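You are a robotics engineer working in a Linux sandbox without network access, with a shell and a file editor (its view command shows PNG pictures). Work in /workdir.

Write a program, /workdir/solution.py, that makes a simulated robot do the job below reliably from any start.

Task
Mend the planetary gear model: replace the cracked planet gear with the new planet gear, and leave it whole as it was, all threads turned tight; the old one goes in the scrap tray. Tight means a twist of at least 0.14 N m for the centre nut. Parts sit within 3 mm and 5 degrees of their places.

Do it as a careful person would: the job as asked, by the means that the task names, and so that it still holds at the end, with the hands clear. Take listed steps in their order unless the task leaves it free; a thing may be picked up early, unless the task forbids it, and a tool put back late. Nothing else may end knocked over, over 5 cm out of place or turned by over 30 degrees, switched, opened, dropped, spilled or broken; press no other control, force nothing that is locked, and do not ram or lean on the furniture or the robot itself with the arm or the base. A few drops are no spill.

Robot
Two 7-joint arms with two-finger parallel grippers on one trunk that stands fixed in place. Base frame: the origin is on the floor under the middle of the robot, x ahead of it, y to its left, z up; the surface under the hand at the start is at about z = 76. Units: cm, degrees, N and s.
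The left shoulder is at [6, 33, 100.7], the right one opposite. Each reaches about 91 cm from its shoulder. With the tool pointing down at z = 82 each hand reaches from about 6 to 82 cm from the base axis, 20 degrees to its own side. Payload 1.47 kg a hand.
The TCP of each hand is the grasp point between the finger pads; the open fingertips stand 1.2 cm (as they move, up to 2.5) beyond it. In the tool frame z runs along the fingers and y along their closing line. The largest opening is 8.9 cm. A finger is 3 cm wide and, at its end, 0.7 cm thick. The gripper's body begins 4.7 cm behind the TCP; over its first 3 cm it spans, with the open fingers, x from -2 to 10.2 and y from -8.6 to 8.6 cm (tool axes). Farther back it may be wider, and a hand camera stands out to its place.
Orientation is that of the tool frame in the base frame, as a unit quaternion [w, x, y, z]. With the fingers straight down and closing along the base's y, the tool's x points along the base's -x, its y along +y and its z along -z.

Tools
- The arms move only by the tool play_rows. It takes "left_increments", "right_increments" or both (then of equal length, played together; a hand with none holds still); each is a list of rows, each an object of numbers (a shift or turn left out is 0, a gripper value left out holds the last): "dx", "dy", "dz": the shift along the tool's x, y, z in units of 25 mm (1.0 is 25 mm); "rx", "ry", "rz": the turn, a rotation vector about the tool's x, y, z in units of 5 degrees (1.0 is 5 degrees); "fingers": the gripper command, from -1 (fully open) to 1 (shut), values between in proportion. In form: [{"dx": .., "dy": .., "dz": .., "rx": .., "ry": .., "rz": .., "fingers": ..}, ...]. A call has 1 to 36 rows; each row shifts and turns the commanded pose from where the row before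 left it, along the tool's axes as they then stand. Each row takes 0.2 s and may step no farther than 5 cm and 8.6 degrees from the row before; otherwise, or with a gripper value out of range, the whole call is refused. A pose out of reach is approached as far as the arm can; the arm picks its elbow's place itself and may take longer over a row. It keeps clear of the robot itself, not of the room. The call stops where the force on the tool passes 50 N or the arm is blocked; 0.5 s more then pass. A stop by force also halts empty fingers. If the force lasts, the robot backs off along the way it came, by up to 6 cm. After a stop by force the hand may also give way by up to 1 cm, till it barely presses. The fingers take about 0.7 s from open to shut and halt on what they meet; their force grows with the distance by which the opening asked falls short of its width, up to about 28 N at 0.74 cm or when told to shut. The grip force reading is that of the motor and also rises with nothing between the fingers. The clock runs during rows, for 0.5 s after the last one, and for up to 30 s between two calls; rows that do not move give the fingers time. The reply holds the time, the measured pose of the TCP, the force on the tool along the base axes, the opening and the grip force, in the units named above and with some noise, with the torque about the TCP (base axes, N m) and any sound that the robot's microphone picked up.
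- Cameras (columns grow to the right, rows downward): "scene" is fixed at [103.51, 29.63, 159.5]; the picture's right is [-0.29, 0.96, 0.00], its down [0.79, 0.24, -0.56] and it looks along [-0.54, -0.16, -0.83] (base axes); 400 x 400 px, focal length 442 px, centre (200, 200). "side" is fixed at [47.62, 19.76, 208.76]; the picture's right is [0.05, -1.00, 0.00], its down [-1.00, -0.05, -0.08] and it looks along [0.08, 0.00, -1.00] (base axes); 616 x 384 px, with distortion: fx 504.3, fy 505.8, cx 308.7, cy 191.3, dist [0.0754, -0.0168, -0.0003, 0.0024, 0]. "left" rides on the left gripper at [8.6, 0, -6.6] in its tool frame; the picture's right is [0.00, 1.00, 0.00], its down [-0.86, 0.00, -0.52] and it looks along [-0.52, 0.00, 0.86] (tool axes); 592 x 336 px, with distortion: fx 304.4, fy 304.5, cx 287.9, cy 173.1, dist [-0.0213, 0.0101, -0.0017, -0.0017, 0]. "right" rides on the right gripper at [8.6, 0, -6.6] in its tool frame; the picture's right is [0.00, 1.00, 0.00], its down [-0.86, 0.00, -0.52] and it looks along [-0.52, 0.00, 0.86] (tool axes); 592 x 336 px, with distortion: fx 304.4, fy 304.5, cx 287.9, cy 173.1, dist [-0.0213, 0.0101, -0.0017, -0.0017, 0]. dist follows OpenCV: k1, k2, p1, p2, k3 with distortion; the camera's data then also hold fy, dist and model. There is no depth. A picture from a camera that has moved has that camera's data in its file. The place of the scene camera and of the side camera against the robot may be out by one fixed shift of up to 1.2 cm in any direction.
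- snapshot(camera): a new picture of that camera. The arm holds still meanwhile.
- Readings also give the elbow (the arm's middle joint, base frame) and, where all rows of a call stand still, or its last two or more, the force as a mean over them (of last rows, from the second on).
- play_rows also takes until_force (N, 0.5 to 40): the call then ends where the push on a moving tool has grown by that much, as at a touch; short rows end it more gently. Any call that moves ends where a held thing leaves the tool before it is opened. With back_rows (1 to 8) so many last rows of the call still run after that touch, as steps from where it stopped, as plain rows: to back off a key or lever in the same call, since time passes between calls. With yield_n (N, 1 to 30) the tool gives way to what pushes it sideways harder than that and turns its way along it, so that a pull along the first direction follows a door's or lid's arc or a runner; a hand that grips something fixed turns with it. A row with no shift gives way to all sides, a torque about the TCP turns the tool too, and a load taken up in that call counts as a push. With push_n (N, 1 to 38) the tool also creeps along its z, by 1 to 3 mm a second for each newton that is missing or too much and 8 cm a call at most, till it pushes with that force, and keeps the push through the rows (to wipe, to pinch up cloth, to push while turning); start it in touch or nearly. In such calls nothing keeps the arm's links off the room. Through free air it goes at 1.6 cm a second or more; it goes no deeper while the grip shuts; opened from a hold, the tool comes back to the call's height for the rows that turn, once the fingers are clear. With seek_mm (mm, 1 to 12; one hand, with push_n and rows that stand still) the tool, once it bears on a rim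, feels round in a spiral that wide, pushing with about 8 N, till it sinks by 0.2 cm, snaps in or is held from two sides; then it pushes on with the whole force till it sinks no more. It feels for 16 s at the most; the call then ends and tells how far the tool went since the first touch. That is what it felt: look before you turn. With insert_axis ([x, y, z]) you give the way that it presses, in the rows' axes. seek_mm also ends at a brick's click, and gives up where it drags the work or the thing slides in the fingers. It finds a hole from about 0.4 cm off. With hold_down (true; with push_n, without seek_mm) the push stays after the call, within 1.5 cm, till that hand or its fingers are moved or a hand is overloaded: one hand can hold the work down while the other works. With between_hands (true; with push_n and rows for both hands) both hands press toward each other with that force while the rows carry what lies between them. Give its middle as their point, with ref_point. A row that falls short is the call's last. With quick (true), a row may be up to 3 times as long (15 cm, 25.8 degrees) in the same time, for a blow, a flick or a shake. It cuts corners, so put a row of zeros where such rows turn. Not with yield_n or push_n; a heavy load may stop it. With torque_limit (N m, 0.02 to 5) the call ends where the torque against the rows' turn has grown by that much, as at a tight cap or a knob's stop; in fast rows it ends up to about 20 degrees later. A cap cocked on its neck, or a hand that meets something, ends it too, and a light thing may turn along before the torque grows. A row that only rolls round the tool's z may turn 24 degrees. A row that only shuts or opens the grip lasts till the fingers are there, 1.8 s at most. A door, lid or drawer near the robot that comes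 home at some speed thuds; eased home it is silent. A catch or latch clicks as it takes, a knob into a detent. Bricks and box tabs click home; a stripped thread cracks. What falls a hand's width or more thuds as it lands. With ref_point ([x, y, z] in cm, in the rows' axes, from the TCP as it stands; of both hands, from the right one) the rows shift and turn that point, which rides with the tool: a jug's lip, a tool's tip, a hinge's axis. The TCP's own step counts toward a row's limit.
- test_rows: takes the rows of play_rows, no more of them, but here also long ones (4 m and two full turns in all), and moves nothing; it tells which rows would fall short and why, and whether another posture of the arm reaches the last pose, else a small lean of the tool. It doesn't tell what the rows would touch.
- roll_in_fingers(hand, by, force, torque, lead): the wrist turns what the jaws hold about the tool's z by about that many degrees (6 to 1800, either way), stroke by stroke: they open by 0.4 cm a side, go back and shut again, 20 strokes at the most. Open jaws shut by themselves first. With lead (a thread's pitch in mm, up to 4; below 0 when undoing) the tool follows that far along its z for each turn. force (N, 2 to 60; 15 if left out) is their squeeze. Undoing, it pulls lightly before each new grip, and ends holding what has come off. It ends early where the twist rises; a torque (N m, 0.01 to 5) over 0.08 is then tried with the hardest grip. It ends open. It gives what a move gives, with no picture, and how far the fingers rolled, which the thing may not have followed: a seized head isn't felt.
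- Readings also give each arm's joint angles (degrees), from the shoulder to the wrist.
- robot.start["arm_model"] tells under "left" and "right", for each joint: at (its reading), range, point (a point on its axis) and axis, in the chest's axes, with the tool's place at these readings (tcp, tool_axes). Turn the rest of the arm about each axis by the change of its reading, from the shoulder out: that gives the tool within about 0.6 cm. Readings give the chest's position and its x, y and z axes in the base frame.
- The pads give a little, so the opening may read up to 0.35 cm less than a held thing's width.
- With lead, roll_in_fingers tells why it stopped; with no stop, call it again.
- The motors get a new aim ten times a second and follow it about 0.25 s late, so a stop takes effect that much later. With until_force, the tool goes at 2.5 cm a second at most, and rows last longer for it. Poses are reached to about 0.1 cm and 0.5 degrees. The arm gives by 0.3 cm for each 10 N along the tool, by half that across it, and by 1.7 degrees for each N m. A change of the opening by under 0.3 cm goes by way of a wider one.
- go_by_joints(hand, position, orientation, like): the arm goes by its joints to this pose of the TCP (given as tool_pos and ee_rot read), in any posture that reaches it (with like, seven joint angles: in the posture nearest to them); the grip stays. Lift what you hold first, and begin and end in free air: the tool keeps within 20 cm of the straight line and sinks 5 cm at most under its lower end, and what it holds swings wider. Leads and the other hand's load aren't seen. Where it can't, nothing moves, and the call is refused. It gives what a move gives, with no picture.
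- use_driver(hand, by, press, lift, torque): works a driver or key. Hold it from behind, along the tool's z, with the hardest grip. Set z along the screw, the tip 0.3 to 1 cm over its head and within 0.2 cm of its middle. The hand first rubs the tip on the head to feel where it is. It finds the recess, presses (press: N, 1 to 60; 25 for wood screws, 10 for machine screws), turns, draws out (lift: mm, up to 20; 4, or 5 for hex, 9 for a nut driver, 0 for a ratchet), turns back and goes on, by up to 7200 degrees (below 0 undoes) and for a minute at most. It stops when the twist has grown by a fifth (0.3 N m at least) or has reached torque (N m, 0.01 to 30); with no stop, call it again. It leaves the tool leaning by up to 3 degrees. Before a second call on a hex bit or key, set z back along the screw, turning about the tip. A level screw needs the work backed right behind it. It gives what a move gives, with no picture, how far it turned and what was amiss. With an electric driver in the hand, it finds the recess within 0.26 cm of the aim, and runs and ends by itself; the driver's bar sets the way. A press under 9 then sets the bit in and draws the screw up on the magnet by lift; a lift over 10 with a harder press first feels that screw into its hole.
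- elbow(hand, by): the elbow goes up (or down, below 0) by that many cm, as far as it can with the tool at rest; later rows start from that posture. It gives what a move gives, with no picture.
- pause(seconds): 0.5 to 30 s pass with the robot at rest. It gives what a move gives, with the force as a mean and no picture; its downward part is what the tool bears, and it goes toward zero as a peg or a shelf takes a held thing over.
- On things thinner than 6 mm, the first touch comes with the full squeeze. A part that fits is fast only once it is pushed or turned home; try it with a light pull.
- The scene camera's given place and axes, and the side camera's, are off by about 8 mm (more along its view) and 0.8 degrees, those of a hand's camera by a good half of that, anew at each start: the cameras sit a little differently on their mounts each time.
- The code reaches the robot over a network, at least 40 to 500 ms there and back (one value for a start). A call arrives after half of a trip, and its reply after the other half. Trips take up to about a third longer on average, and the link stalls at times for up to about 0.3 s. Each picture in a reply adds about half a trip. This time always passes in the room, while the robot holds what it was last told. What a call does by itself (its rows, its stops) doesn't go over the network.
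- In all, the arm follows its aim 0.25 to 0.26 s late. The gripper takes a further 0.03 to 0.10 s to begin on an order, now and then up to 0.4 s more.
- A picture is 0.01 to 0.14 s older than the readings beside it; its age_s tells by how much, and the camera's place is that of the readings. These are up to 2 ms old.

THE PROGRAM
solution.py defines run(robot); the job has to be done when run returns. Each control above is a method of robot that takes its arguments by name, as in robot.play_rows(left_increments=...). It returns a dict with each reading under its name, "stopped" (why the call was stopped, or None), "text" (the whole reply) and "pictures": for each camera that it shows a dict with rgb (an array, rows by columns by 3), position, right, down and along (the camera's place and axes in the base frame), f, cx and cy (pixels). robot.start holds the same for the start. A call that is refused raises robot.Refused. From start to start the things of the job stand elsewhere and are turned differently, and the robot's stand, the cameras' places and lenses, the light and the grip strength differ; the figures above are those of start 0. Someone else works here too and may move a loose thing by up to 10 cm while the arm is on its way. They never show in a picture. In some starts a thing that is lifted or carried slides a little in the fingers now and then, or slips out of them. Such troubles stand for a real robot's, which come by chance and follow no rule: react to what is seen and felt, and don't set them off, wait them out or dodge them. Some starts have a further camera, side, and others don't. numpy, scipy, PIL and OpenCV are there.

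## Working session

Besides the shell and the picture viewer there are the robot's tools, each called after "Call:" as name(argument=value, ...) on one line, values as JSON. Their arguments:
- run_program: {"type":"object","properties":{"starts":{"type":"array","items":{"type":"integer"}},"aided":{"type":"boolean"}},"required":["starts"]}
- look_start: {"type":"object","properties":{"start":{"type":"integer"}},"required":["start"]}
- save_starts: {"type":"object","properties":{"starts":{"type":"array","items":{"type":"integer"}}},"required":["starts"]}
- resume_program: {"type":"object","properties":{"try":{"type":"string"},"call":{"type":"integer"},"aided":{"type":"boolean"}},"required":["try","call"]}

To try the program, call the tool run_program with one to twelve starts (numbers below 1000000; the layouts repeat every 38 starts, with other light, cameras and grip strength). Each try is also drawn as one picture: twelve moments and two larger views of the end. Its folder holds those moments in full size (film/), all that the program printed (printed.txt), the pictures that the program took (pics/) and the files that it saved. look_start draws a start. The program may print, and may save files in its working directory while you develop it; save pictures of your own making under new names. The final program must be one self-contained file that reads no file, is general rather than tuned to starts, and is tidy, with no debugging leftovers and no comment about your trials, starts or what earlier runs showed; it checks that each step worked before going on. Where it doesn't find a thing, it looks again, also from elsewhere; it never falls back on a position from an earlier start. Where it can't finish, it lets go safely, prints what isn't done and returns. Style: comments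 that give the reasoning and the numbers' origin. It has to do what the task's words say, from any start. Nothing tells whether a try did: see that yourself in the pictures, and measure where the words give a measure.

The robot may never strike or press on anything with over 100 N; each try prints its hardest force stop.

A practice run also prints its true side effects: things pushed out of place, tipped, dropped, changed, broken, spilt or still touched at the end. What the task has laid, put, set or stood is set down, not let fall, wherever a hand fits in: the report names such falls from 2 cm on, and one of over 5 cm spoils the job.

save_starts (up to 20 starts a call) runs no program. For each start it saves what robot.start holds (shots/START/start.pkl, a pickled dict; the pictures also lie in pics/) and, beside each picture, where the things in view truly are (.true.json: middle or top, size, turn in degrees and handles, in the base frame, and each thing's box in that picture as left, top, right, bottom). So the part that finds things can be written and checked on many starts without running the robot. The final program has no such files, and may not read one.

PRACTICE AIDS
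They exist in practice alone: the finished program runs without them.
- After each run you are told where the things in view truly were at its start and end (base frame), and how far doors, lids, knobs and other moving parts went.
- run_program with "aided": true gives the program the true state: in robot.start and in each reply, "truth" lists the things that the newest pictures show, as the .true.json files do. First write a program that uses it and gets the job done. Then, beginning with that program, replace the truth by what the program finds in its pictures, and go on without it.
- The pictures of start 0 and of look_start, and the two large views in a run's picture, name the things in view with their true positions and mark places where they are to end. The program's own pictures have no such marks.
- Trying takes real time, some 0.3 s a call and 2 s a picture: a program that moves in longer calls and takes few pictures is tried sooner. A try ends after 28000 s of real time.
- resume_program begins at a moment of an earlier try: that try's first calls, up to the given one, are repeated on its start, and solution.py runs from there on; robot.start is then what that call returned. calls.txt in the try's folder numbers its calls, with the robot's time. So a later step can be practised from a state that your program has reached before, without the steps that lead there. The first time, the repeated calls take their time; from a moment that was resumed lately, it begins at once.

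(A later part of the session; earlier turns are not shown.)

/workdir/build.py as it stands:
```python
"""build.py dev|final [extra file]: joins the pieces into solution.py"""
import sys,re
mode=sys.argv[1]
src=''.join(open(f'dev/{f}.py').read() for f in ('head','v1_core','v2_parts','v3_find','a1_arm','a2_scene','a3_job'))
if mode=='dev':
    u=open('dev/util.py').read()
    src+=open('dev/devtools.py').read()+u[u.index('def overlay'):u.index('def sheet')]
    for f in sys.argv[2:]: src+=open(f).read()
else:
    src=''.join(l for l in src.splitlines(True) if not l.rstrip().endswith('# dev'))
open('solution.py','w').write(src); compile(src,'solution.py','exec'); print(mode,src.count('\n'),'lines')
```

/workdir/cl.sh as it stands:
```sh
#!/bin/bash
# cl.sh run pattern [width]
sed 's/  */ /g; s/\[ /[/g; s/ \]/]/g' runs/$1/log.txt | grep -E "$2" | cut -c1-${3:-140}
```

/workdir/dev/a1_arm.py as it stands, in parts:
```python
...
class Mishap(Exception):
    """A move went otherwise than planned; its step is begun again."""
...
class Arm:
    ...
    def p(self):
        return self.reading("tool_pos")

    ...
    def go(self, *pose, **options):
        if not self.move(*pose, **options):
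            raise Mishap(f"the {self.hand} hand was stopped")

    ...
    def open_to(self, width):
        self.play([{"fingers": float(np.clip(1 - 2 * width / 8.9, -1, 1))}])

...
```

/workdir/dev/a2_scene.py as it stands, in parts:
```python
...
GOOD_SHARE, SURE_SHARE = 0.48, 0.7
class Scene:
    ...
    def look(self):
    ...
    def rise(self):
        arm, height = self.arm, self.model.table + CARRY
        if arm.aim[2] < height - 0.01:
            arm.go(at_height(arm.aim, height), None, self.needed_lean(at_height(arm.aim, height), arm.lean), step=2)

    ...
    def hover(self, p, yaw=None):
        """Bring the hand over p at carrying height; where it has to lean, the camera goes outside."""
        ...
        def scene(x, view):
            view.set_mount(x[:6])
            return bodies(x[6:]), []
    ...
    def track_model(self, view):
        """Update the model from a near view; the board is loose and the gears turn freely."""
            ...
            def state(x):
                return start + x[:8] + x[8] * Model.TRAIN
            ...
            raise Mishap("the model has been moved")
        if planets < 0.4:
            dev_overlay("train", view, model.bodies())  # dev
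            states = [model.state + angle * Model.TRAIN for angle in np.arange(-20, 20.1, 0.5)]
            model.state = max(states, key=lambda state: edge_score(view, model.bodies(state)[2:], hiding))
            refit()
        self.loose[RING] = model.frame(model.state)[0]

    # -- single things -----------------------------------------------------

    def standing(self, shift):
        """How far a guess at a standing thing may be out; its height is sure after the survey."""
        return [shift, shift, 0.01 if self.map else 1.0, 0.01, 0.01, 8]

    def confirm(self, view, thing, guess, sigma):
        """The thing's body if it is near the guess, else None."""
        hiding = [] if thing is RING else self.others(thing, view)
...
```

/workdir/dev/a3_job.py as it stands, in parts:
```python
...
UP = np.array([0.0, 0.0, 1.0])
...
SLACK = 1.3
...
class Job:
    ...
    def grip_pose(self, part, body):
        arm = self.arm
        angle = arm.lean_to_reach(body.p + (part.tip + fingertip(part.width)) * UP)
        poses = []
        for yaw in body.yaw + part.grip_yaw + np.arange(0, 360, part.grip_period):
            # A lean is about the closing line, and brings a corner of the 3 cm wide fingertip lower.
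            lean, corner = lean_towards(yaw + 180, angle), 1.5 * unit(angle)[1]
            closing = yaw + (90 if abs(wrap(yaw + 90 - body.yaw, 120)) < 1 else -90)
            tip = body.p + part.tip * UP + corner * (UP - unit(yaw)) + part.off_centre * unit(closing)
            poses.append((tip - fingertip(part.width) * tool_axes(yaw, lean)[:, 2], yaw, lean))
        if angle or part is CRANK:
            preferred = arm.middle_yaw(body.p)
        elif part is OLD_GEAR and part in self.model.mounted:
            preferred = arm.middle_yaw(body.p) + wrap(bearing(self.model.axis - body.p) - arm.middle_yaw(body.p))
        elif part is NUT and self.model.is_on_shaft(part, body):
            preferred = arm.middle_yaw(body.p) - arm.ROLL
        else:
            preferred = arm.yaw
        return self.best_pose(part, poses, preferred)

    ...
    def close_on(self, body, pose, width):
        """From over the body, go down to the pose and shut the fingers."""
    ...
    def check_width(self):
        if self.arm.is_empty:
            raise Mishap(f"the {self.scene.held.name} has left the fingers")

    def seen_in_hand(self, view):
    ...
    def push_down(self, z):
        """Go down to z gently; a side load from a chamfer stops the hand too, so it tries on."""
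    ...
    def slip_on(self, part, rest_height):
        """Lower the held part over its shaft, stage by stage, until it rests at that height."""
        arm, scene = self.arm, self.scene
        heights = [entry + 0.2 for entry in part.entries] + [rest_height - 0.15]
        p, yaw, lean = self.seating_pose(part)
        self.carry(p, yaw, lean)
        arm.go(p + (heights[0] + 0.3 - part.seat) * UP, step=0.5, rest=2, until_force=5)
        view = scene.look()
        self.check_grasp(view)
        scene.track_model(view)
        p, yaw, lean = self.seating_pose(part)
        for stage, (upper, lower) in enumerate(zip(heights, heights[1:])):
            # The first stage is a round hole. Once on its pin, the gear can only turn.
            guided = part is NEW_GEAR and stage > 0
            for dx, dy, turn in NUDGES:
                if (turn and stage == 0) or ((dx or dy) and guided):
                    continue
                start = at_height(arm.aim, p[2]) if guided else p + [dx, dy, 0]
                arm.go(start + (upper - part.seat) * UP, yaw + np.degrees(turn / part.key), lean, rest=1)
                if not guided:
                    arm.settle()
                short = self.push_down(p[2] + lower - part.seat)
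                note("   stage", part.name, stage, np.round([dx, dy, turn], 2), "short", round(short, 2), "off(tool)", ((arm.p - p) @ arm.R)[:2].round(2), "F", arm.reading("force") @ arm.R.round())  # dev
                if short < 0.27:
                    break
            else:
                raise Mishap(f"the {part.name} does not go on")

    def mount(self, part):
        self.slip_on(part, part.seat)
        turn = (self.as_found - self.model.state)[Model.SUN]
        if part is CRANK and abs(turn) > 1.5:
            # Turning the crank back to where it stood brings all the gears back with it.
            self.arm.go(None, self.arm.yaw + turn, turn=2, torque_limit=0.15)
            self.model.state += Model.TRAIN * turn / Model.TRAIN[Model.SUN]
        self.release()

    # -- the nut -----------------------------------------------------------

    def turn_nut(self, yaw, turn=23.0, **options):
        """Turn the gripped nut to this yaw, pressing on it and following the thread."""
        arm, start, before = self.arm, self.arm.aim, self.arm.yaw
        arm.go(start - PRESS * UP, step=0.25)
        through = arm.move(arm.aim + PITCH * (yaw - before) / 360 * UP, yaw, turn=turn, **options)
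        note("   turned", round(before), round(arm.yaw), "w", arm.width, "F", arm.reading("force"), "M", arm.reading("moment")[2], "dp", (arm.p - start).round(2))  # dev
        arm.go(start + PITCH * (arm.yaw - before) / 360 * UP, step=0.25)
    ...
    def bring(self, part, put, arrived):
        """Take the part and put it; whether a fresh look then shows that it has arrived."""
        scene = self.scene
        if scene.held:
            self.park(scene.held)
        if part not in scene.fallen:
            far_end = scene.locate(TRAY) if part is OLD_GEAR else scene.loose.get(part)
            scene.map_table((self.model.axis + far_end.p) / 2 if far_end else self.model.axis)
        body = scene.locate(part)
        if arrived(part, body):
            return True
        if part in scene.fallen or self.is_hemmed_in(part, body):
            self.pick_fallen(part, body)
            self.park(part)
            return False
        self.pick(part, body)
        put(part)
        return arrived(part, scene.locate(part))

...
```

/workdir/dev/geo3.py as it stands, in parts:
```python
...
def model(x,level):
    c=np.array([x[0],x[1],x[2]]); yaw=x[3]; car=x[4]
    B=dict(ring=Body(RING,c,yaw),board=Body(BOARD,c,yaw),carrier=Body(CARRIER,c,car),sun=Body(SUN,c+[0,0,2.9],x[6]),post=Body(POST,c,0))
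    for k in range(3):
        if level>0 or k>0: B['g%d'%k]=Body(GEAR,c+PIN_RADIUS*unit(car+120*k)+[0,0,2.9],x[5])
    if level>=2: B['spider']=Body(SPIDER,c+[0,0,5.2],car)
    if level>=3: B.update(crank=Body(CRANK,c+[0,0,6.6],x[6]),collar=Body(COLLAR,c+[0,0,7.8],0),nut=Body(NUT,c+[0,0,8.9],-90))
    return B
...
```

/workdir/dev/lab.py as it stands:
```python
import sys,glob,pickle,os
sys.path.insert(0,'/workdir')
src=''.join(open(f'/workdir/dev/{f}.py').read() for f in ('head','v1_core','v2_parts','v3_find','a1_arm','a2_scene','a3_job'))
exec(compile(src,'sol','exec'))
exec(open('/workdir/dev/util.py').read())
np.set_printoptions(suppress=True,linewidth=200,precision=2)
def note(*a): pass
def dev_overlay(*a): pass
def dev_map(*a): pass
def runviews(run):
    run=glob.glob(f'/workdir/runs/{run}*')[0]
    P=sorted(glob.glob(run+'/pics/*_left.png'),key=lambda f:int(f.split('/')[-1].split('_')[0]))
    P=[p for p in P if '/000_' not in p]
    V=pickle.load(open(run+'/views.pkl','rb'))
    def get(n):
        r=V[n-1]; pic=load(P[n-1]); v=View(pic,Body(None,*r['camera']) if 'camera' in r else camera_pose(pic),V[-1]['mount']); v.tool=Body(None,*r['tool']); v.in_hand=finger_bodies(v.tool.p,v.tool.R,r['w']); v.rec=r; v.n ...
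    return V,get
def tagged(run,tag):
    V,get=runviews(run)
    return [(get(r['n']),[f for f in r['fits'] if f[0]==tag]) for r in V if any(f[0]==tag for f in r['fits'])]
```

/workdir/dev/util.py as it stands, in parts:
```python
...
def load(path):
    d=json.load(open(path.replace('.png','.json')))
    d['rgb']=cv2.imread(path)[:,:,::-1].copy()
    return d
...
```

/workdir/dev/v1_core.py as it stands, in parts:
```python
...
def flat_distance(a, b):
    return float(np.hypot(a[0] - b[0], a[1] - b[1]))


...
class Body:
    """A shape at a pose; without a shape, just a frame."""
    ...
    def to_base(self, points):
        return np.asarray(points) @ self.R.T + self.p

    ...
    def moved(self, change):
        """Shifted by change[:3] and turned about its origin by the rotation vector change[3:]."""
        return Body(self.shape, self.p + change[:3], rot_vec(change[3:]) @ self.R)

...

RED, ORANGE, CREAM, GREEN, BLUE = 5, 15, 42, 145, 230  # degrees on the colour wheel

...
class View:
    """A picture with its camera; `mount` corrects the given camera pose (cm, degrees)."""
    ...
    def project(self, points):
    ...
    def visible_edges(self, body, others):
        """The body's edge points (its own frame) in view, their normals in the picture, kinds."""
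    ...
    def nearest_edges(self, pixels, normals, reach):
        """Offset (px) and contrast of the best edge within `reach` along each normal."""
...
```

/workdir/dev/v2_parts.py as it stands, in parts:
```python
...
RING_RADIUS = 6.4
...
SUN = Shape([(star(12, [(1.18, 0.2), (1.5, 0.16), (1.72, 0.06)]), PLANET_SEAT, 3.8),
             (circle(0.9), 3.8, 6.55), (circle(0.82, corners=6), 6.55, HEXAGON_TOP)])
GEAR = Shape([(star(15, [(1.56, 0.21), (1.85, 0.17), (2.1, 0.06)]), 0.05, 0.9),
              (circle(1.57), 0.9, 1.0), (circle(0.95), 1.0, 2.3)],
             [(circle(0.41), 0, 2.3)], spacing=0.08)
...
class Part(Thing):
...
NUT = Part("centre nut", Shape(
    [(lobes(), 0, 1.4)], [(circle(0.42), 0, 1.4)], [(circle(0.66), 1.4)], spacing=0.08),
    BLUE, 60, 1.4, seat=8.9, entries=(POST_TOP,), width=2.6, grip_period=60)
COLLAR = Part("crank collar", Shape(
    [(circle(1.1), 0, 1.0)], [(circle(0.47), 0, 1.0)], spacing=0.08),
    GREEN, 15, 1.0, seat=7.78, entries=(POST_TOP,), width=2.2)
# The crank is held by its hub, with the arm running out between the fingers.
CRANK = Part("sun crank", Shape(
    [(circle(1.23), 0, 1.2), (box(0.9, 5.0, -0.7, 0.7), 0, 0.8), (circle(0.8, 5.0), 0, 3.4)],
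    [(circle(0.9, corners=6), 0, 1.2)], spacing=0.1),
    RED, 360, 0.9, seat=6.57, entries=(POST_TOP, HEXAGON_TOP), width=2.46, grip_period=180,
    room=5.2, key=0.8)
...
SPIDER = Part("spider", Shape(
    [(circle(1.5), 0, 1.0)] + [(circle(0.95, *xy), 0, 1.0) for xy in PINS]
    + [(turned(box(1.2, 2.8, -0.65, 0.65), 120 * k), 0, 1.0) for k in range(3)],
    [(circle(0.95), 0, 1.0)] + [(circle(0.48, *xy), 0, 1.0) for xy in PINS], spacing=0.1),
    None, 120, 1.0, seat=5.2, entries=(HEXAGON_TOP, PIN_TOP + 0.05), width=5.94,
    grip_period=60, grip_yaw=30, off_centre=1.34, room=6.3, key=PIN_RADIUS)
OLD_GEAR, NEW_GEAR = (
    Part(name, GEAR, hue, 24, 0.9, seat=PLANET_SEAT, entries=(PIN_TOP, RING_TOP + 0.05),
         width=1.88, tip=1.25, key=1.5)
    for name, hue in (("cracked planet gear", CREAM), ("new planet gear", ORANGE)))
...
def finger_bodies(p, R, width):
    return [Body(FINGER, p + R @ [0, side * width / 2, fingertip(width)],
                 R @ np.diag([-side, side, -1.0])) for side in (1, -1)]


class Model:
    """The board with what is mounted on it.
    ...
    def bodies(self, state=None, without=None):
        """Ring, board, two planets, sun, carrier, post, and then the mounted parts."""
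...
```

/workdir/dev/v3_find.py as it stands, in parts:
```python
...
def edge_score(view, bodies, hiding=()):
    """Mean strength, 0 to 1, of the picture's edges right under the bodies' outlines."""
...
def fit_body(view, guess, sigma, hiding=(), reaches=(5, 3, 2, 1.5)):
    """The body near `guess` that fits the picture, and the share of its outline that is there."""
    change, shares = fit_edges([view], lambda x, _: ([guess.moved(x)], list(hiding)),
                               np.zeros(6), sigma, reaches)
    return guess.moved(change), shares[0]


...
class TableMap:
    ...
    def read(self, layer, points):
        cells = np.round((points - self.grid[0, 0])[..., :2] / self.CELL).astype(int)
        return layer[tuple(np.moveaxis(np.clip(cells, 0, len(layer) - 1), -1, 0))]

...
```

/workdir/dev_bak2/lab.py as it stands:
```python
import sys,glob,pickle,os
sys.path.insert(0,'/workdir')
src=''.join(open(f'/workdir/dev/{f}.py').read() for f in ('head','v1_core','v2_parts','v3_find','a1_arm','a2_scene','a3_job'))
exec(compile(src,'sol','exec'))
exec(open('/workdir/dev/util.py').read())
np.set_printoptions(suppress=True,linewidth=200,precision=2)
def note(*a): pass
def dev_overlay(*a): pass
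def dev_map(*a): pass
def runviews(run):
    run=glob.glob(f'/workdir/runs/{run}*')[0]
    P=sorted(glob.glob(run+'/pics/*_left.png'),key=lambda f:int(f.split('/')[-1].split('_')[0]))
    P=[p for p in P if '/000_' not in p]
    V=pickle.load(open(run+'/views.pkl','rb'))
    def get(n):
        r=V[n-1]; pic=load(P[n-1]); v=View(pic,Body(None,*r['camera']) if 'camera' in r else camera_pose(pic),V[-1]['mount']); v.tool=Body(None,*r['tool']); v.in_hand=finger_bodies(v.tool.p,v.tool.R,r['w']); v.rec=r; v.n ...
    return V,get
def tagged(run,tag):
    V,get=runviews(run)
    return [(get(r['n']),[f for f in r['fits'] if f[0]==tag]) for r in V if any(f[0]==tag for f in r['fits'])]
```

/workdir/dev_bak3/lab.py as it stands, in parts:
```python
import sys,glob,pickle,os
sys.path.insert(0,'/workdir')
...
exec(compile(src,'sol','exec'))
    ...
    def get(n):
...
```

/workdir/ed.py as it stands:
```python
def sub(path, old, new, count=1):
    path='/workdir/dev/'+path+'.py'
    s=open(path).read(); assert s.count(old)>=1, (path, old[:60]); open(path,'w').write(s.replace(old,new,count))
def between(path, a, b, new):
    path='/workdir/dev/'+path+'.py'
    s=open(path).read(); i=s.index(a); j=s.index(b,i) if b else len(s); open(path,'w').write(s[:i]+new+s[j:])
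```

View /tmp/m.png

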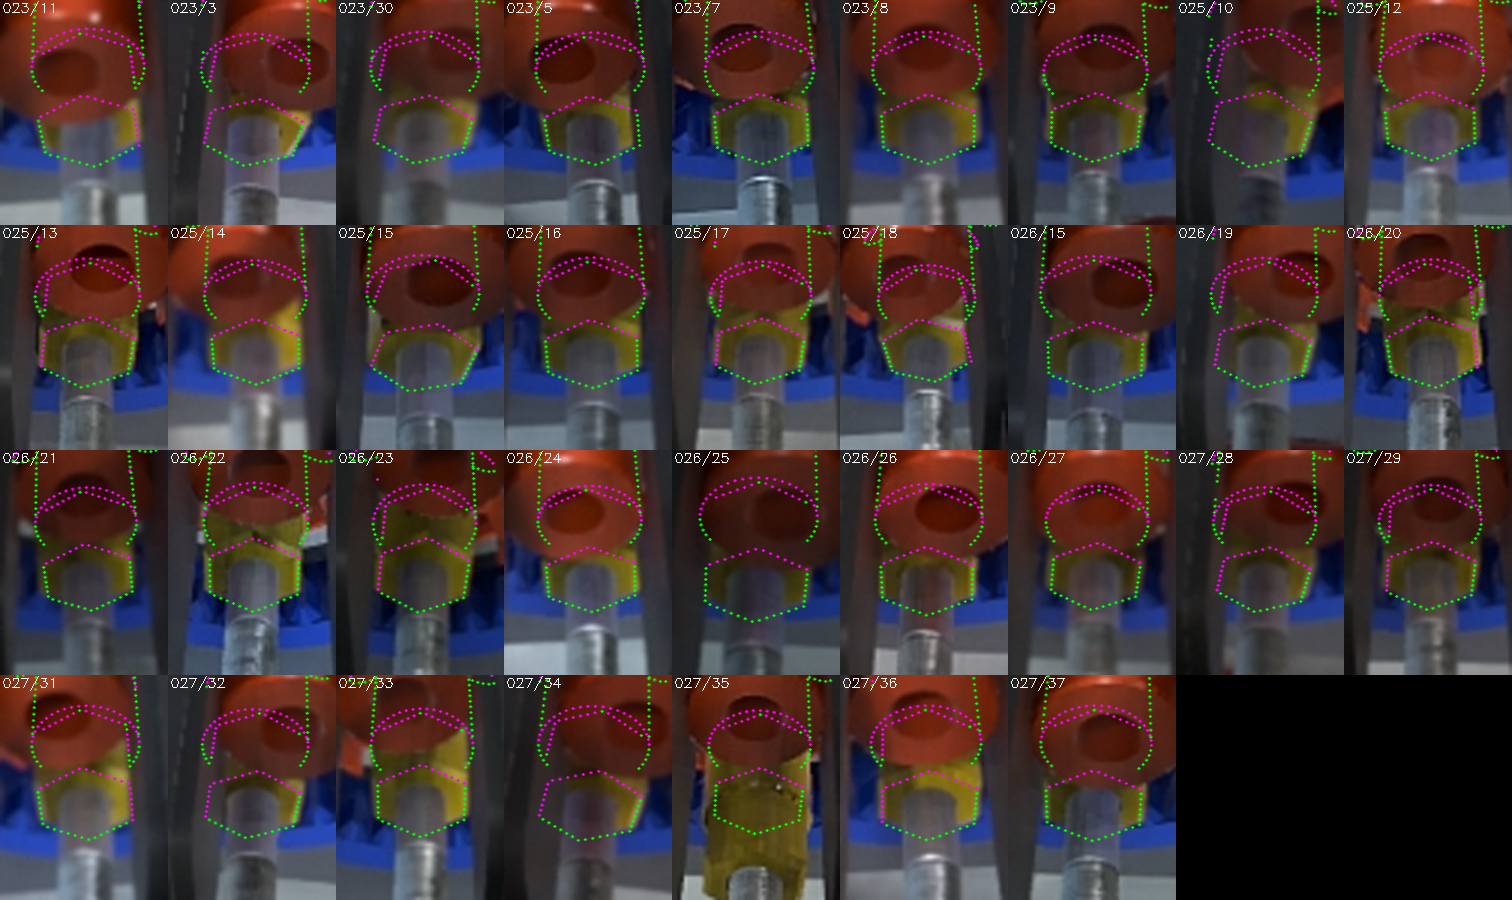

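```bash
cd /workdir; cat > /tmp/t.py <<'EOF'
exec(open('/workdir/dev/lab.py').read())
import glob,time
names={p.name:p for p in (NUT,COLLAR,CRANK,SPIDER,OLD_GEAR,NEW_GEAR)}
def full_score(view, body, hiding, zmin=None):
    local, normals, creases = view.visible_edges(body, hiding)
    k=local[:,2]>zmin
    offset, contrast = view.nearest_edges(view.project(body.to_base(local[k])), normals[k], 2)
    return (contrast / (contrast + 8) * np.exp(-0.5 * offset ** 2)).mean()
rows=[]
for d in sorted(glob.glob('/workdir/runs/02[567]*')):
    name=d.split('/')[-1]
    V=pickle.load(open(d+'/views.pkl','rb'))
    P=sorted([p for p in glob.glob(d+'/pics/*_left.png') if '/000_' not in p],key=lambda f:int(f.split('/')[-1].split('_')[0]))
    out=[]
    for r in V[:-1]:
        if r['held'] or r['n']<20 or abs(r['tool'][0][2]-91)>0.6 or flat_distance(r['tool'][0],r['state'][:2])>5 or 'sun crank' in r['mounted'] : continue
        nx=V[r['n']]
        if 'sun crank' in nx['mounted'] or not r['fits'] or r['fits'][0][0]=='sun crank' or r['fits'][0][0].startswith('fallen'): continue
        pic=load(P[r['n']-1]); v=View(pic,Body(None,*r['camera']),V[-1]['mount']); v.tool=Body(None,*r['tool']); v.in_hand=finger_bodies(v.tool.p,v.tool.R,r['w'])
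        m=Model(); m.state=nx['state']; m.mounted=[names[n] for n in nx['mounted']]
        B=m.bodies(); sun=B[4]; hid=[b for b in B if b is not sun]
        alt=sun.moved(np.array([0,0,0,0,0,30.]))
        out.append('%+.2f/%+.2f'%(edge_score(v,[sun],hid)-edge_score(v,[alt],hid), full_score(v,sun,hid,6.6)-full_score(v,alt,hid,6.6)))
    print(name,' '.join(out))
EOF
python /tmp/t.py
```

```text
025_start10 -0.00/+0.05 -0.02/-0.05 +0.03/+0.08 +0.10/+0.14
025_start12 +0.03/+0.05 -0.02/-0.04 +0.01/+0.09 +0.08/+0.09
025_start13 +0.04/+0.11 +0.00/-0.03 +0.02/+0.01 +0.08/+0.13
025_start14 +0.02/+0.04 +0.01/-0.03 +0.03/+0.03 +0.05/+0.02
025_start15 +0.02/+0.15 +0.01/+0.01 +0.06/+0.18 +0.04/+0.01
025_start16 +0.05/+0.11 +0.00/+0.03 +0.01/+0.04 +0.06/+0.07
025_start17 +0.04/+0.08 -0.02/-0.06 -0.01/+0.11 +0.08/+0.09
025_start18 +0.01/+0.06 -0.00/-0.06 +0.03/+0.05 +0.07/+0.04
026_start15 +0.02/+0.09 -0.02/+0.04 -0.01/+0.06 +0.08/+0.10
026_start19 +0.08/+0.08 +0.02/+0.02 +0.01/+0.04 +0.04/+0.08
026_start20 +0.08/+0.10 +0.02/+0.06 +0.03/+0.03 +0.09/+0.04
026_start21 +0.05/+0.07 +0.01/-0.01 +0.00/+0.07 +0.08/+0.07
026_start22 +0.02/+0.10 -0.01/-0.04 +0.01/+0.05 +0.05/+0.09
026_start23 +0.03/+0.08 +0.01/-0.04 +0.00/+0.04 +0.07/+0.10
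026_start24 +0.01/+0.07 -0.00/+0.00 +0.02/+0.08 +0.06/+0.02
026_start25 +0.02/+0.11 -0.01/+0.04 -0.00/-0.01 +0.05/+0.08
026_start26 +0.01/+0.12 -0.02/-0.03 +0.01/+0.07 +0.08/+0.16
026_start27 +0.03/+0.00 -0.02/-0.09 +0.01/+0.02 +0.07/+0.15
027_start28 +0.05/+0.09 +0.01/+0.02 +0.04/+0.12 +0.07/+0.10
027_start29 +0.02/+0.12 -0.00/+0.02 -0.01/+0.05 +0.08/+0.09
027_start31 +0.04/+0.08 +0.02/+0.02 +0.03/+0.01 +0.08/+0.09
027_start32 +0.06/+0.03 +0.02/+0.06 +0.02/+0.03 +0.08/+0.11
027_start33 +0.01/+0.08 -0.01/-0.03 -0.01/+0.02 +0.06/+0.06
027_start34 +0.01/+0.01 -0.01/-0.04 +0.05/+0.10 +0.09/+0.09
027_start35 +0.02/+0.08 -0.01/+0.03 -0.02/-0.08 -0.00/-0.04
027_start36 +0.05/+0.10 -0.00/-0.01 +0.01/+0.05 +0.06/+0.05
027_start37 +0.05/+0.15 +0.00/+0.06 +0.01/+0.05 +0.08/+0.09
```

```bash
cd /workdir; cat > /tmp/e3.py <<'EOF'
import sys; sys.path.insert(0,'/workdir')
from ed import sub, between
sub('v1_core','RED, ORANGE, CREAM, GREEN, BLUE = 5, 15, 42, 145, 230','RED, ORANGE, CREAM, YELLOW, GREEN, BLUE = 5, 15, 42, 50, 145, 230')
sub('v2_parts','''OLD_GEAR, NEW_GEAR = (''','''# The sun stays on the post; if it has to be put back in mesh, it is taken by its hexagon.
SUN_GEAR = Part("sun gear", SUN, YELLOW, 60, 3.8, seat=0, entries=(), width=1.42, tip=6.7, grip_period=60)
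OLD_GEAR, NEW_GEAR = (''')
sub('a2_scene','''    # -- single things ---''','''    def raised_gear(self):
        """Look at the open gear train: the kind, body and lift of a gear that is out of mesh, if any."""
        self.hover(self.model.axis)
        view = self.look()
        self.track_model(view)
        return self.raised_in(view)

    def raised_in(self, view):
        bodies = self.model.bodies()
        for part, seat in zip((NEW_GEAR, NEW_GEAR, SUN_GEAR), bodies[2:5]):
            hiding = [body for body in bodies if body is not seat]
            share = fit_body(view, seat, [0.02, 0.02, 0.02, 1, 1, 2], hiding)[1]
            note("   in mesh", round(share, 2))  # dev
            if share > SURE_SHARE:
                continue
            # It then rests on the teeth of the ring or a planet (0.9 cm up), or on both (1.8).
            guesses = [seat.moved(np.array([0, 0, lift, 0, 0, turn])) for lift in np.arange(0.5, 2.1, 0.1)
                       for turn in np.linspace(-12, 12, 9) * (1.25 if part is SUN_GEAR else 1)]
            guesses.sort(key=lambda body: -edge_score(view, [body]))
            body, better = max((fit_body(view, guess, [0.02, 0.02, 0.2, 2, 2, 4], hiding) for guess in guesses[:4]),
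                               key=lambda found: found[1])
            note("   raised?", (body.p - seat.p).round(2), round(better, 2))  # dev
            dev_overlay("raised", view, [body], hiding)  # dev
            if better > max(share + 0.15, GOOD_SHARE):
                return part, body, body.p[2] - seat.p[2]
        return None

    # -- single things ---''')
sub('a3_job','''        elif part is OLD_GEAR and part in self.model.mounted:
''','''        elif part.shape is GEAR and flat_distance(body.p, self.model.axis) < RING_RADIUS:
''')
sub('a3_job','''            raise Mishap(f"the {self.scene.held.name} has left the fingers")
''','''            raise Mishap("the part has left the fingers")
''')
sub('a3_job','''            else:
                raise Mishap(f"the {part.name} does not go on")
''','''            else:
                if part is CRANK and stage > 0:
                    # The sun may have jumped a tooth, which shows only in its hexagon, half a flat on.
                    self.model.state[Model.SUN] += 30 * np.sign((self.as_found - self.model.state)[Model.SUN])
                raise Mishap(f"the {part.name} does not go on")
''')
sub('a3_job','''    # -- the nut ---''','''    def remesh(self, part, body, lift):
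        """Turn a gear that rests on other teeth, step by step, until it goes down between them."""
        arm = self.arm
        if part is SUN_GEAR:
            # Closing on the hexagon turns the sun to the angle that it ought to have.
            body = Body(SUN, body.p, self.model.state[3] + self.model.state[Model.SUN])
        self.close_on(body, self.grip_pose(part, body), part.width)
        start, yaw = arm.aim, arm.yaw
        for turn in sorted(range(-12, 13, 3), key=abs):
            arm.go(start + 0.15 * UP, yaw + turn, rest=1)
            short = self.push_down(start[2] - lift - 0.15)
            note("   remesh", turn, round(short, 2))  # dev
            if short < 0.4:
                break
        arm.open_to(part.width + SLACK)
        self.scene.rise()

    # -- the nut ---''')
sub('a3_job','''        if part not in scene.fallen:
            far_end''','''        # Drawing a part off can lift the gears next to it out of mesh.
        raised = put == self.mount and CRANK not in self.model.mounted and scene.raised_gear()
        if raised:
            self.remesh(*raised)
            return False
        if part not in scene.fallen:
            far_end''')
EOF
python /tmp/e3.py && python build.py dev; cat > /tmp/t.py <<'EOF'
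exec(open('/workdir/dev/lab.py').read())
import glob,time
names={p.name:p for p in (NUT,COLLAR,CRANK,SPIDER,OLD_GEAR,NEW_GEAR)}
out=[]
def note(*a): out.append(' '.join(str(x).strip() for x in a[1:]) if 'mesh' in a[0] else '(%.1f %s)'%(a[1][2],a[2]))
for d in sorted(glob.glob('/workdir/runs/02[567]*')):
    name=d.split('/')[-1]
    V=pickle.load(open(d+'/views.pkl','rb'))
    P=sorted([p for p in glob.glob(d+'/pics/*_left.png') if '/000_' not in p],key=lambda f:int(f.split('/')[-1].split('_')[0]))
    out.clear()
    for r in V[:-1]:
        if not (name=='027_start35' and r['n']==39):
            if r['held'] or r['n']<20 or abs(r['tool'][0][2]-91)>0.6 or flat_distance(r['tool'][0],r['state'][:2])>5 or 'sun crank' in r['mounted'] : continue
        nx=V[r['n']]
        if 'sun crank' in nx['mounted'] or not r['fits'] or r['fits'][0][0]=='sun crank' or r['fits'][0][0].startswith('fallen'): continue
        pic=load(P[r['n']-1]); v=View(pic,Body(None,*r['camera']),V[-1]['mount']); v.tool=Body(None,*r['tool']); v.in_hand=finger_bodies(v.tool.p,v.tool.R,r['w'])
        s=Scene.__new__(Scene); s.model=m=Model(); m.state=nx['state']; m.mounted=[names[n] for n in nx['mounted']]
        res=s.raised_in(v); out.append('RAISED |' if res else '|')
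    print(name[2:],' '.join(out))
EOF
time python /tmp/t.py
```

```text
dev 1998 lines
5_start10 0.7 (0.9 0.48) 0.79 0.61 (0.8 0.53) | 0.75 0.89 0.71 | 0.87 0.79 0.77 | 0.66 (0.4 0.6) 0.76 0.66 (0.9 0.55) |
5_start12 0.67 (0.5 0.53) 0.81 0.65 (0.7 0.53) | 0.77 0.86 0.7 (1.0 0.71) | 0.88 0.85 0.78 | 0.71 0.76 0.59 (0.9 0.56) |
5_start13 0.78 0.84 0.69 (1.1 0.57) | 0.82 0.85 0.8 | 0.87 0.87 0.84 | 0.72 0.86 0.74 |
5_start14 0.69 (0.9 0.5) 0.65 (0.9 0.55) 0.73 | 0.77 0.81 0.58 (0.8 0.55) | 0.71 0.69 (0.9 0.47) 0.84 | 0.62 (0.8 0.5) 0.75 0.59 (0.8 0.57) |
5_start15 0.75 0.76 0.67 (1.8 0.5) | 0.8 0.83 0.8 | 0.84 0.85 0.81 | 0.72 0.91 0.74 |
5_start16 0.71 0.79 0.71 | 0.77 0.86 0.7 (0.7 0.64) | 0.82 0.8 0.81 | 0.67 (0.3 0.59) 0.74 0.68 (1.0 0.55) |
5_start17 0.72 0.78 0.78 | 0.79 0.87 0.7 (1.0 0.64) | 0.86 0.82 0.74 | 0.72 0.77 0.65 (0.9 0.52) |
5_start18 0.8 0.8 0.68 (1.6 0.62) | 0.81 0.86 0.65 (0.9 0.63) | 0.79 0.87 0.85 | 0.75 0.8 0.73 |
6_start15 0.7 (0.7 0.45) 0.84 0.72 | 0.81 0.9 0.72 | 0.85 0.88 0.79 | 0.76 0.84 0.69 (1.6 0.58) |
6_start19 0.73 0.76 0.65 (0.9 0.58) | 0.78 0.82 0.72 | 0.86 0.8 0.78 | 0.71 0.77 0.6 (1.0 0.56) |
6_start20 0.75 0.8 0.67 (1.0 0.65) | 0.84 0.83 0.77 | 0.87 0.83 0.9 | 0.78 0.84 0.69 (0.9 0.62) |
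6_start21 0.7 (0.5 0.52) 0.78 0.61 (1.0 0.54) | 0.74 0.8 0.64 (0.8 0.55) | 0.76 0.72 0.8 | 0.66 (0.6 0.58) 0.69 (1.0 0.57) 0.59 (1.0 0.55) |
6_start22 0.69 (0.4 0.62) 0.87 0.74 | 0.81 0.88 0.78 | 0.85 0.81 0.84 | 0.8 0.78 0.66 (0.9 0.62) |
6_start23 0.74 0.84 0.62 (0.9 0.65) | 0.79 0.83 0.76 | 0.86 0.81 0.8 | 0.72 0.83 0.66 (1.0 0.56) |
6_start24 0.72 0.71 0.77 | 0.8 0.81 0.72 | 0.87 0.89 0.79 | 0.68 (0.3 0.58) 0.88 0.61 (1.0 0.67) |
6_start25 0.67 (0.9 0.46) 0.76 0.69 (0.8 0.45) | 0.77 0.83 0.69 (1.0 0.54) | 0.84 0.83 0.75 | 0.72 0.83 0.72 |
6_start26 0.75 0.87 0.68 (1.7 0.54) | 0.8 0.91 0.83 | 0.85 0.82 0.77 | 0.77 0.82 0.68 (0.7 0.66) |
6_start27 0.65 (0.9 0.48) 0.73 0.63 (1.6 0.46) | 0.74 0.78 0.68 (0.7 0.58) | 0.84 0.84 0.65 (1.0 0.61) | 0.73 0.77 0.7 (0.7 0.61) |
7_start28 0.75 0.77 0.64 (0.7 0.57) | 0.8 0.77 0.56 (0.9 0.56) | 0.87 0.77 0.76 | 0.67 (0.5 0.54) 0.73 0.63 (0.8 0.54) |
7_start29 0.74 0.78 0.69 (0.9 0.56) | 0.81 0.87 0.65 (0.9 0.6) | 0.81 0.79 0.85 | 0.65 (0.6 0.54) 0.81 0.71 |
7_start31 0.69 (0.4 0.55) 0.82 0.69 (0.6 0.57) | 0.78 0.75 0.62 (0.9 0.56) | 0.77 0.81 0.83 | 0.62 (0.8 0.48) 0.69 (1.0 0.61) 0.63 (0.8 0.55) |
7_start32 0.73 0.84 0.7 (1.0 0.54) | 0.81 0.82 0.75 | 0.8 0.78 0.81 | 0.7 0.82 0.64 (0.8 0.55) |
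7_start33 0.75 0.85 0.78 | 0.79 0.87 0.76 | 0.82 0.84 0.74 | 0.68 (0.3 0.61) 0.84 0.64 (1.0 0.57) |
7_start34 0.66 (0.8 0.47) 0.82 0.63 (0.9 0.53) | 0.75 0.86 0.68 (0.6 0.58) | 0.84 0.73 0.82 | 0.63 (0.4 0.61) 0.79 0.66 (0.9 0.57) |
7_start35 0.76 0.9 0.73 | 0.78 0.92 0.76 | 0.39 (0.8 0.75) RAISED | 0.84 0.84 0.79 | 0.7 0.94 0.67 (0.6 0.57) |
7_start36 0.71 0.75 0.6 (0.9 0.68) | 0.79 0.86 0.72 | 0.86 0.85 0.85 | 0.67 (0.2 0.65) 0.86 0.78 |
7_start37 0.7 (0.5 0.52) 0.84 0.68 (0.8 0.55) | 0.82 0.87 0.76 | 0.89 0.8 0.85 | 0.66 (0.5 0.6) 0.84 0.76 |
real	3m2.632s
user	3m2.159s
sys	0m0.195s
```

```bash
cd /workdir; cat > dev/probe_mesh.py <<'EOF'


# ---- practice only: lifts gears out of mesh on purpose, to exercise remesh
_steps = Job.steps
def unmesh(job, index, turn):
    arm, scene = job.arm, job.scene
    scene.hover(job.model.axis); scene.track_model(scene.look())
    part = SUN_GEAR if index == 4 else NEW_GEAR
    body = job.model.bodies()[index]
    job.close_on(body, job.grip_pose(part, body), part.width)
    arm.go(arm.aim + 1.2 * UP, step=0.2, rest=1)
    arm.go(None, arm.yaw + turn, turn=3, rest=1)
    arm.go(arm.aim - 0.15 * UP, rest=1)
    arm.open_to(part.width + SLACK); scene.rise()
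    note('UNMESHED', index, turn)
def scenario(job, *items):
    def step():
        for item in items: unmesh(job, *item)
        for k in range(5):
            raised = job.scene.raised_gear()
            note('DETECT', raised and (raised[0].name, round(raised[2], 2)))
            if not raised and k == 0 and items[-1][0] == 4:
                b = job.model.bodies()[4]
                raised = SUN_GEAR, b.moved(np.array([0, 0, 0.9, 0, 0, 0])), 0.9
            if not raised: break
            job.remesh(*raised)
        return True
    return ('probe %s' % (items,), step)
def steps(self):
    s = _steps(self)
    return (s[:7] + [scenario(self, (4, 15)), scenario(self, (2, 12)), scenario(self, (4, -15), (3, 12))] + s[7:8]
            + [scenario(self, (4, 15))] + s[8:9] + [scenario(self, (4, -15)), scenario(self, (4, 30))][:1] + s[9:])
Job.steps = steps
EOF
python build.py dev dev/probe_mesh.py
```

```text
dev 2031 lines
```

Call:
run_program(starts=[35,4])

```text
start 35: the program ran to its end; ended at 1492 s after 875 calls; force stops 0; side effects: none; picture: runs/028_start35/film.png
truly, at the start (base frame, cm): planet carrier middle [61.8, 16.0, 80.3], turned -90.0 degrees; sun gear middle [61.8, 16.0, 81.3], turned -90.0 degrees; planet gear middle [62.7, -4.0, 77.2], turned -107.0 degrees; planet gear middle [64.7, 17.7, 80.0], turned -42.0 degrees; planet gear middle [58.9, 17.7, 80.1], turned 174.0 degrees; three-armed spider middle [61.8, 15.1, 81.7], turned -90.0 degrees; sun crank middle [63.8, 14.8, 84.2], turned -30.0 degrees; crank collar middle [61.8, 16.0, 84.3], turned -90.0 degrees; centre nut middle [61.8, 16.0, 85.6], turned -90.0 degrees; cracked planet gear middle [61.8, 12.6, 80.0], turned 102.0 degrees; scrap tray top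 [72.8, 37.8, 76.4], turned -75.0 degrees; scrap tray middle [72.8, 37.8, 77.5], turned -75.0 degrees; planetary gear board middle [61.0, 16.0, 81.0], turned -90.0 degrees; dust cloth middle [51.2, -30.2, 76.1]
truly, at the end (base frame, cm): planet carrier middle [61.9, 16.0, 80.3], turned -91.0 degrees; sun gear middle [61.8, 16.0, 81.3], turned -33.0 degrees; planet gear middle [61.8, 12.6, 80.0], turned 176.0 degrees; planet gear middle [64.8, 17.6, 80.0], turned -41.0 degrees; planet gear middle [58.9, 17.7, 80.1], turned 176.0 degrees; three-armed spider middle [61.8, 15.1, 81.7], turned -91.0 degrees; sun crank middle [63.8, 14.7, 84.2], turned -33.0 degrees; crank collar middle [61.9, 16.0, 84.3], turned -98.0 degrees; centre nut middle [61.9, 16.0, 85.6], turned -143.0 degrees; cracked planet gear middle [72.8, 37.7, 77.5], turned 101.0 degrees; scrap tray top [72.8, 37.8, 76.4], turned -75.0 degrees; scrap tray middle [72.8, 37.8, 77.5], turned -75.0 degrees; planetary gear board middle [61.1, 16.0, 81.0], turned -90.0 degrees; dust cloth middle [51.2, -30.2, 76.1]
While screwing the nut on: the fingers missed the centre nut; trying again.
While screwing the nut on: the left hand was stopped; trying again.
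While screwing the nut on: the centre nut needs another grip; trying again.
The gear model is mended.

start 4: the program ran to its end; ended at 1679 s after 1083 calls; force stops 0; side effects: none; picture: runs/028_start4/film.png
truly, at the start (base frame, cm): planet carrier middle [66.8, 21.0, 80.3], turned -90.0 degrees; sun gear middle [66.8, 21.0, 81.3], turned -90.0 degrees; planet gear middle [55.9, 2.6, 77.2], turned -27.0 degrees; planet gear middle [69.7, 22.7, 80.0], turned -42.0 degrees; planet gear middle [63.9, 22.7, 80.1], turned 174.0 degrees; three-armed spider middle [66.8, 20.1, 81.7], turned -90.0 degrees; sun crank middle [68.8, 19.8, 84.2], turned -30.0 degrees; crank collar middle [66.8, 21.0, 84.3], turned -90.0 degrees; centre nut middle [66.8, 21.0, 85.6], turned -90.0 degrees; cracked planet gear middle [66.8, 17.6, 80.0], turned 102.0 degrees; scrap tray top [66.9, 44.0, 76.4], turned -120.0 degrees; dust cloth middle [56.2, -25.2, 76.1]
truly, at the end (base frame, cm): planet carrier middle [66.9, 21.0, 80.3], turned -83.0 degrees; sun gear middle [66.9, 21.0, 81.3], turned -87.0 degrees; planet gear middle [67.3, 17.6, 80.0], turned -105.0 degrees; planet gear middle [69.6, 23.0, 80.0], turned -58.0 degrees; planet gear middle [63.8, 22.4, 80.1], turned 159.0 degrees; three-armed spider middle [67.0, 20.2, 81.7], turned -83.0 degrees; sun crank middle [69.0, 19.9, 84.2], turned -27.0 degrees; centre nut middle [66.9, 21.0, 85.6], turned -89.0 degrees; cracked planet gear middle [66.8, 44.1, 77.5], turned 103.0 degrees; scrap tray top [66.9, 44.0, 76.4], turned -120.0 degrees; scrap tray middle [66.9, 44.0, 77.5], turned -120.0 degrees; planetary gear board middle [66.1, 21.0, 81.0], turned -91.0 degrees; dust cloth middle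 [56.2, -25.2, 76.1]
truly, parts that move: cam crank turns from 0 (shut) to 360 (open) degrees: -0 at the start, -0 to -0 on the way, -0 at the end; cam follower slides from -40 (shut) to 12 (open) mm: -0.6 at the start, -0.6 to -0.6 on the way, -0.6 at the end
While putting the sun crank on: the sun crank does not go on; trying again.
The gear model is mended.
```

```bash
cd /workdir; ls; ./cl.sh 028_start35 "UNMESHED|DETECT|in mesh|raised|remesh|MISHAP|STOP" 200 | head -50; echo ------; ./cl.sh 028_start4 "UNMESHED|DETECT|in mesh|raised|remesh|MISHAP|STOP" 200 | head -50
```

```text
aided.py
an.sh
body.py
build.py
cl.sh
dev
dev_bak1
dev_bak2
dev_bak3
ed.py
lg.sh
lib.py
looks.py
mont.py
pics
probe_head.py
runs
shots
sm.sh
sol_019_dev.py
solution.py
start0
summ.py
summ.txt
summ2.py
UNMESHED 4 15
 in mesh 0.84
 in mesh 0.79
 in mesh 0.52
 raised? [0. 0. 1.] 0.77
DETECT ('sun gear', np.float64(1.0))
 remesh 0 1.07
 remesh -3 1.03
 remesh 3 1.07
 remesh -6 1.03
 remesh 6 1.03
 remesh -9 1.04
 remesh 9 0.08
 in mesh 0.87
 in mesh 0.8
 in mesh 0.78
DETECT None
UNMESHED 2 12
 in mesh 0.41
 raised? [0.01 -0.01 0.92] 0.85
DETECT ('new planet gear', np.float64(0.92))
 remesh 0 0.97
 remesh -3 0.96
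 remesh 3 1.01
 remesh -6 0.05
 in mesh 0.84
 in mesh 0.87
 in mesh 0.74
DETECT None
UNMESHED 4 -15
UNMESHED 3 12
 in mesh 0.81
 in mesh 0.34
 raised? [0.01 0.01 0.97] 0.83
DETECT ('new planet gear', np.float64(0.97))
 remesh 0 1.08
 remesh -3 1.0
 remesh 3 1.1
 remesh -6 1.01
 remesh 6 1.24
 remesh -9 0.15
 in mesh 0.88
 in mesh 0.78
 in mesh 0.76
DETECT None
 in mesh 0.87
 in mesh 0.77
 in mesh 0.7
UNMESHED 4 15
 in mesh 0.83
------
UNMESHED 4 15
 in mesh 0.77
 in mesh 0.8
 in mesh 0.52
 raised? [-0. -0. 1.04] 0.83
DETECT ('sun gear', np.float64(1.04))
 remesh 0 1.1
 remesh -3 1.12
 remesh 3 1.11
 remesh -6 0.15
 in mesh 0.86
 in mesh 0.82
 in mesh 0.79
DETECT None
UNMESHED 2 12
 in mesh 0.35
 raised? [-0. 0.01 0.87] 0.86
DETECT ('new planet gear', np.float64(0.87))
 remesh 0 1.12
 remesh -3 1.12
 remesh 3 1.12
 remesh -6 1.08
 remesh 6 1.02
 remesh -9 0.13
 in mesh 0.81
 in mesh 0.87
 in mesh 0.65
 raised? [0. -0. 0.48] 0.6
DETECT None
UNMESHED 4 -15
UNMESHED 3 12
 in mesh 0.83
 in mesh 0.81
 in mesh 0.79
DETECT None
 in mesh 0.85
 in mesh 0.82
 in mesh 0.79
UNMESHED 4 15
 in mesh 0.75
 in mesh 0.81
 in mesh 0.51
 raised? [0. -0. 1.02] 0.85
DETECT ('sun gear', np.float64(1.02))
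 remesh 0 1.18
 remesh -3 1.2
 remesh 3 1.21
 remesh -6 1.11
 remesh 6 1.19
 remesh -9 0.2
```

```bash
cd /workdir; wc -l dev/*.py; cat dev/probe_mesh.py; cat cl.sh; cat build.py
```

```text
   174 dev/a1_arm.py
   411 dev/a2_scene.py
   626 dev/a3_job.py
    33 dev/devtools.py
    35 dev/geo1.py
    22 dev/geo2.py
    30 dev/geo3.py
    15 dev/head.py
    20 dev/lab.py
    20 dev/probe_cam.py
    23 dev/probe_drop.py
    33 dev/probe_mesh.py
    51 dev/probe_nut.py
    50 dev/probe_nut2.py
    42 dev/probe_press.py
    19 dev/t_search.py
    57 dev/util.py
   380 dev/v1_core.py
   148 dev/v2_parts.py
   193 dev/v3_find.py
  2382 total


# ---- practice only: lifts gears out of mesh on purpose, to exercise remesh
_steps = Job.steps
def unmesh(job, index, turn):
    arm, scene = job.arm, job.scene
    scene.hover(job.model.axis); scene.track_model(scene.look())
    part = SUN_GEAR if index == 4 else NEW_GEAR
    body = job.model.bodies()[index]
    job.close_on(body, job.grip_pose(part, body), part.width)
    arm.go(arm.aim + 1.2 * UP, step=0.2, rest=1)
    arm.go(None, arm.yaw + turn, turn=3, rest=1)
    arm.go(arm.aim - 0.15 * UP, rest=1)
    arm.open_to(part.width + SLACK); scene.rise()
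    note('UNMESHED', index, turn)
def scenario(job, *items):
    def step():
        for item in items: unmesh(job, *item)
        for k in range(5):
            raised = job.scene.raised_gear()
            note('DETECT', raised and (raised[0].name, round(raised[2], 2)))
            if not raised and k == 0 and items[-1][0] == 4:
                b = job.model.bodies()[4]
                raised = SUN_GEAR, b.moved(np.array([0, 0, 0.9, 0, 0, 0])), 0.9
            if not raised: break
            job.remesh(*raised)
        return True
    return ('probe %s' % (items,), step)
def steps(self):
    s = _steps(self)
    return (s[:7] + [scenario(self, (4, 15)), scenario(self, (2, 12)), scenario(self, (4, -15), (3, 12))] + s[7:8]
            + [scenario(self, (4, 15))] + s[8:9] + [scenario(self, (4, -15)), scenario(self, (4, 30))][:1] + s[9:])
Job.steps = steps
#!/bin/bash
# cl.sh run pattern [width]
sed 's/  */ /g; s/\[ /[/g; s/ \]/]/g' runs/$1/log.txt | grep -E "$2" | cut -c1-${3:-140}
"""build.py dev|final [extra file]: joins the pieces into solution.py"""
import sys,re
mode=sys.argv[1]
src=''.join(open(f'dev/{f}.py').read() for f in ('head','v1_core','v2_parts','v3_find','a1_arm','a2_scene','a3_job'))
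if mode=='dev':
    u=open('dev/util.py').read()
    src+=open('dev/devtools.py').read()+u[u.index('def overlay'):u.index('def sheet')]
    for f in sys.argv[2:]: src+=open(f).read()
else:
    src=''.join(l for l in src.splitlines(True) if not l.rstrip().endswith('# dev'))
open('solution.py','w').write(src); compile(src,'solution.py','exec'); print(mode,src.count('\n'),'lines')
```

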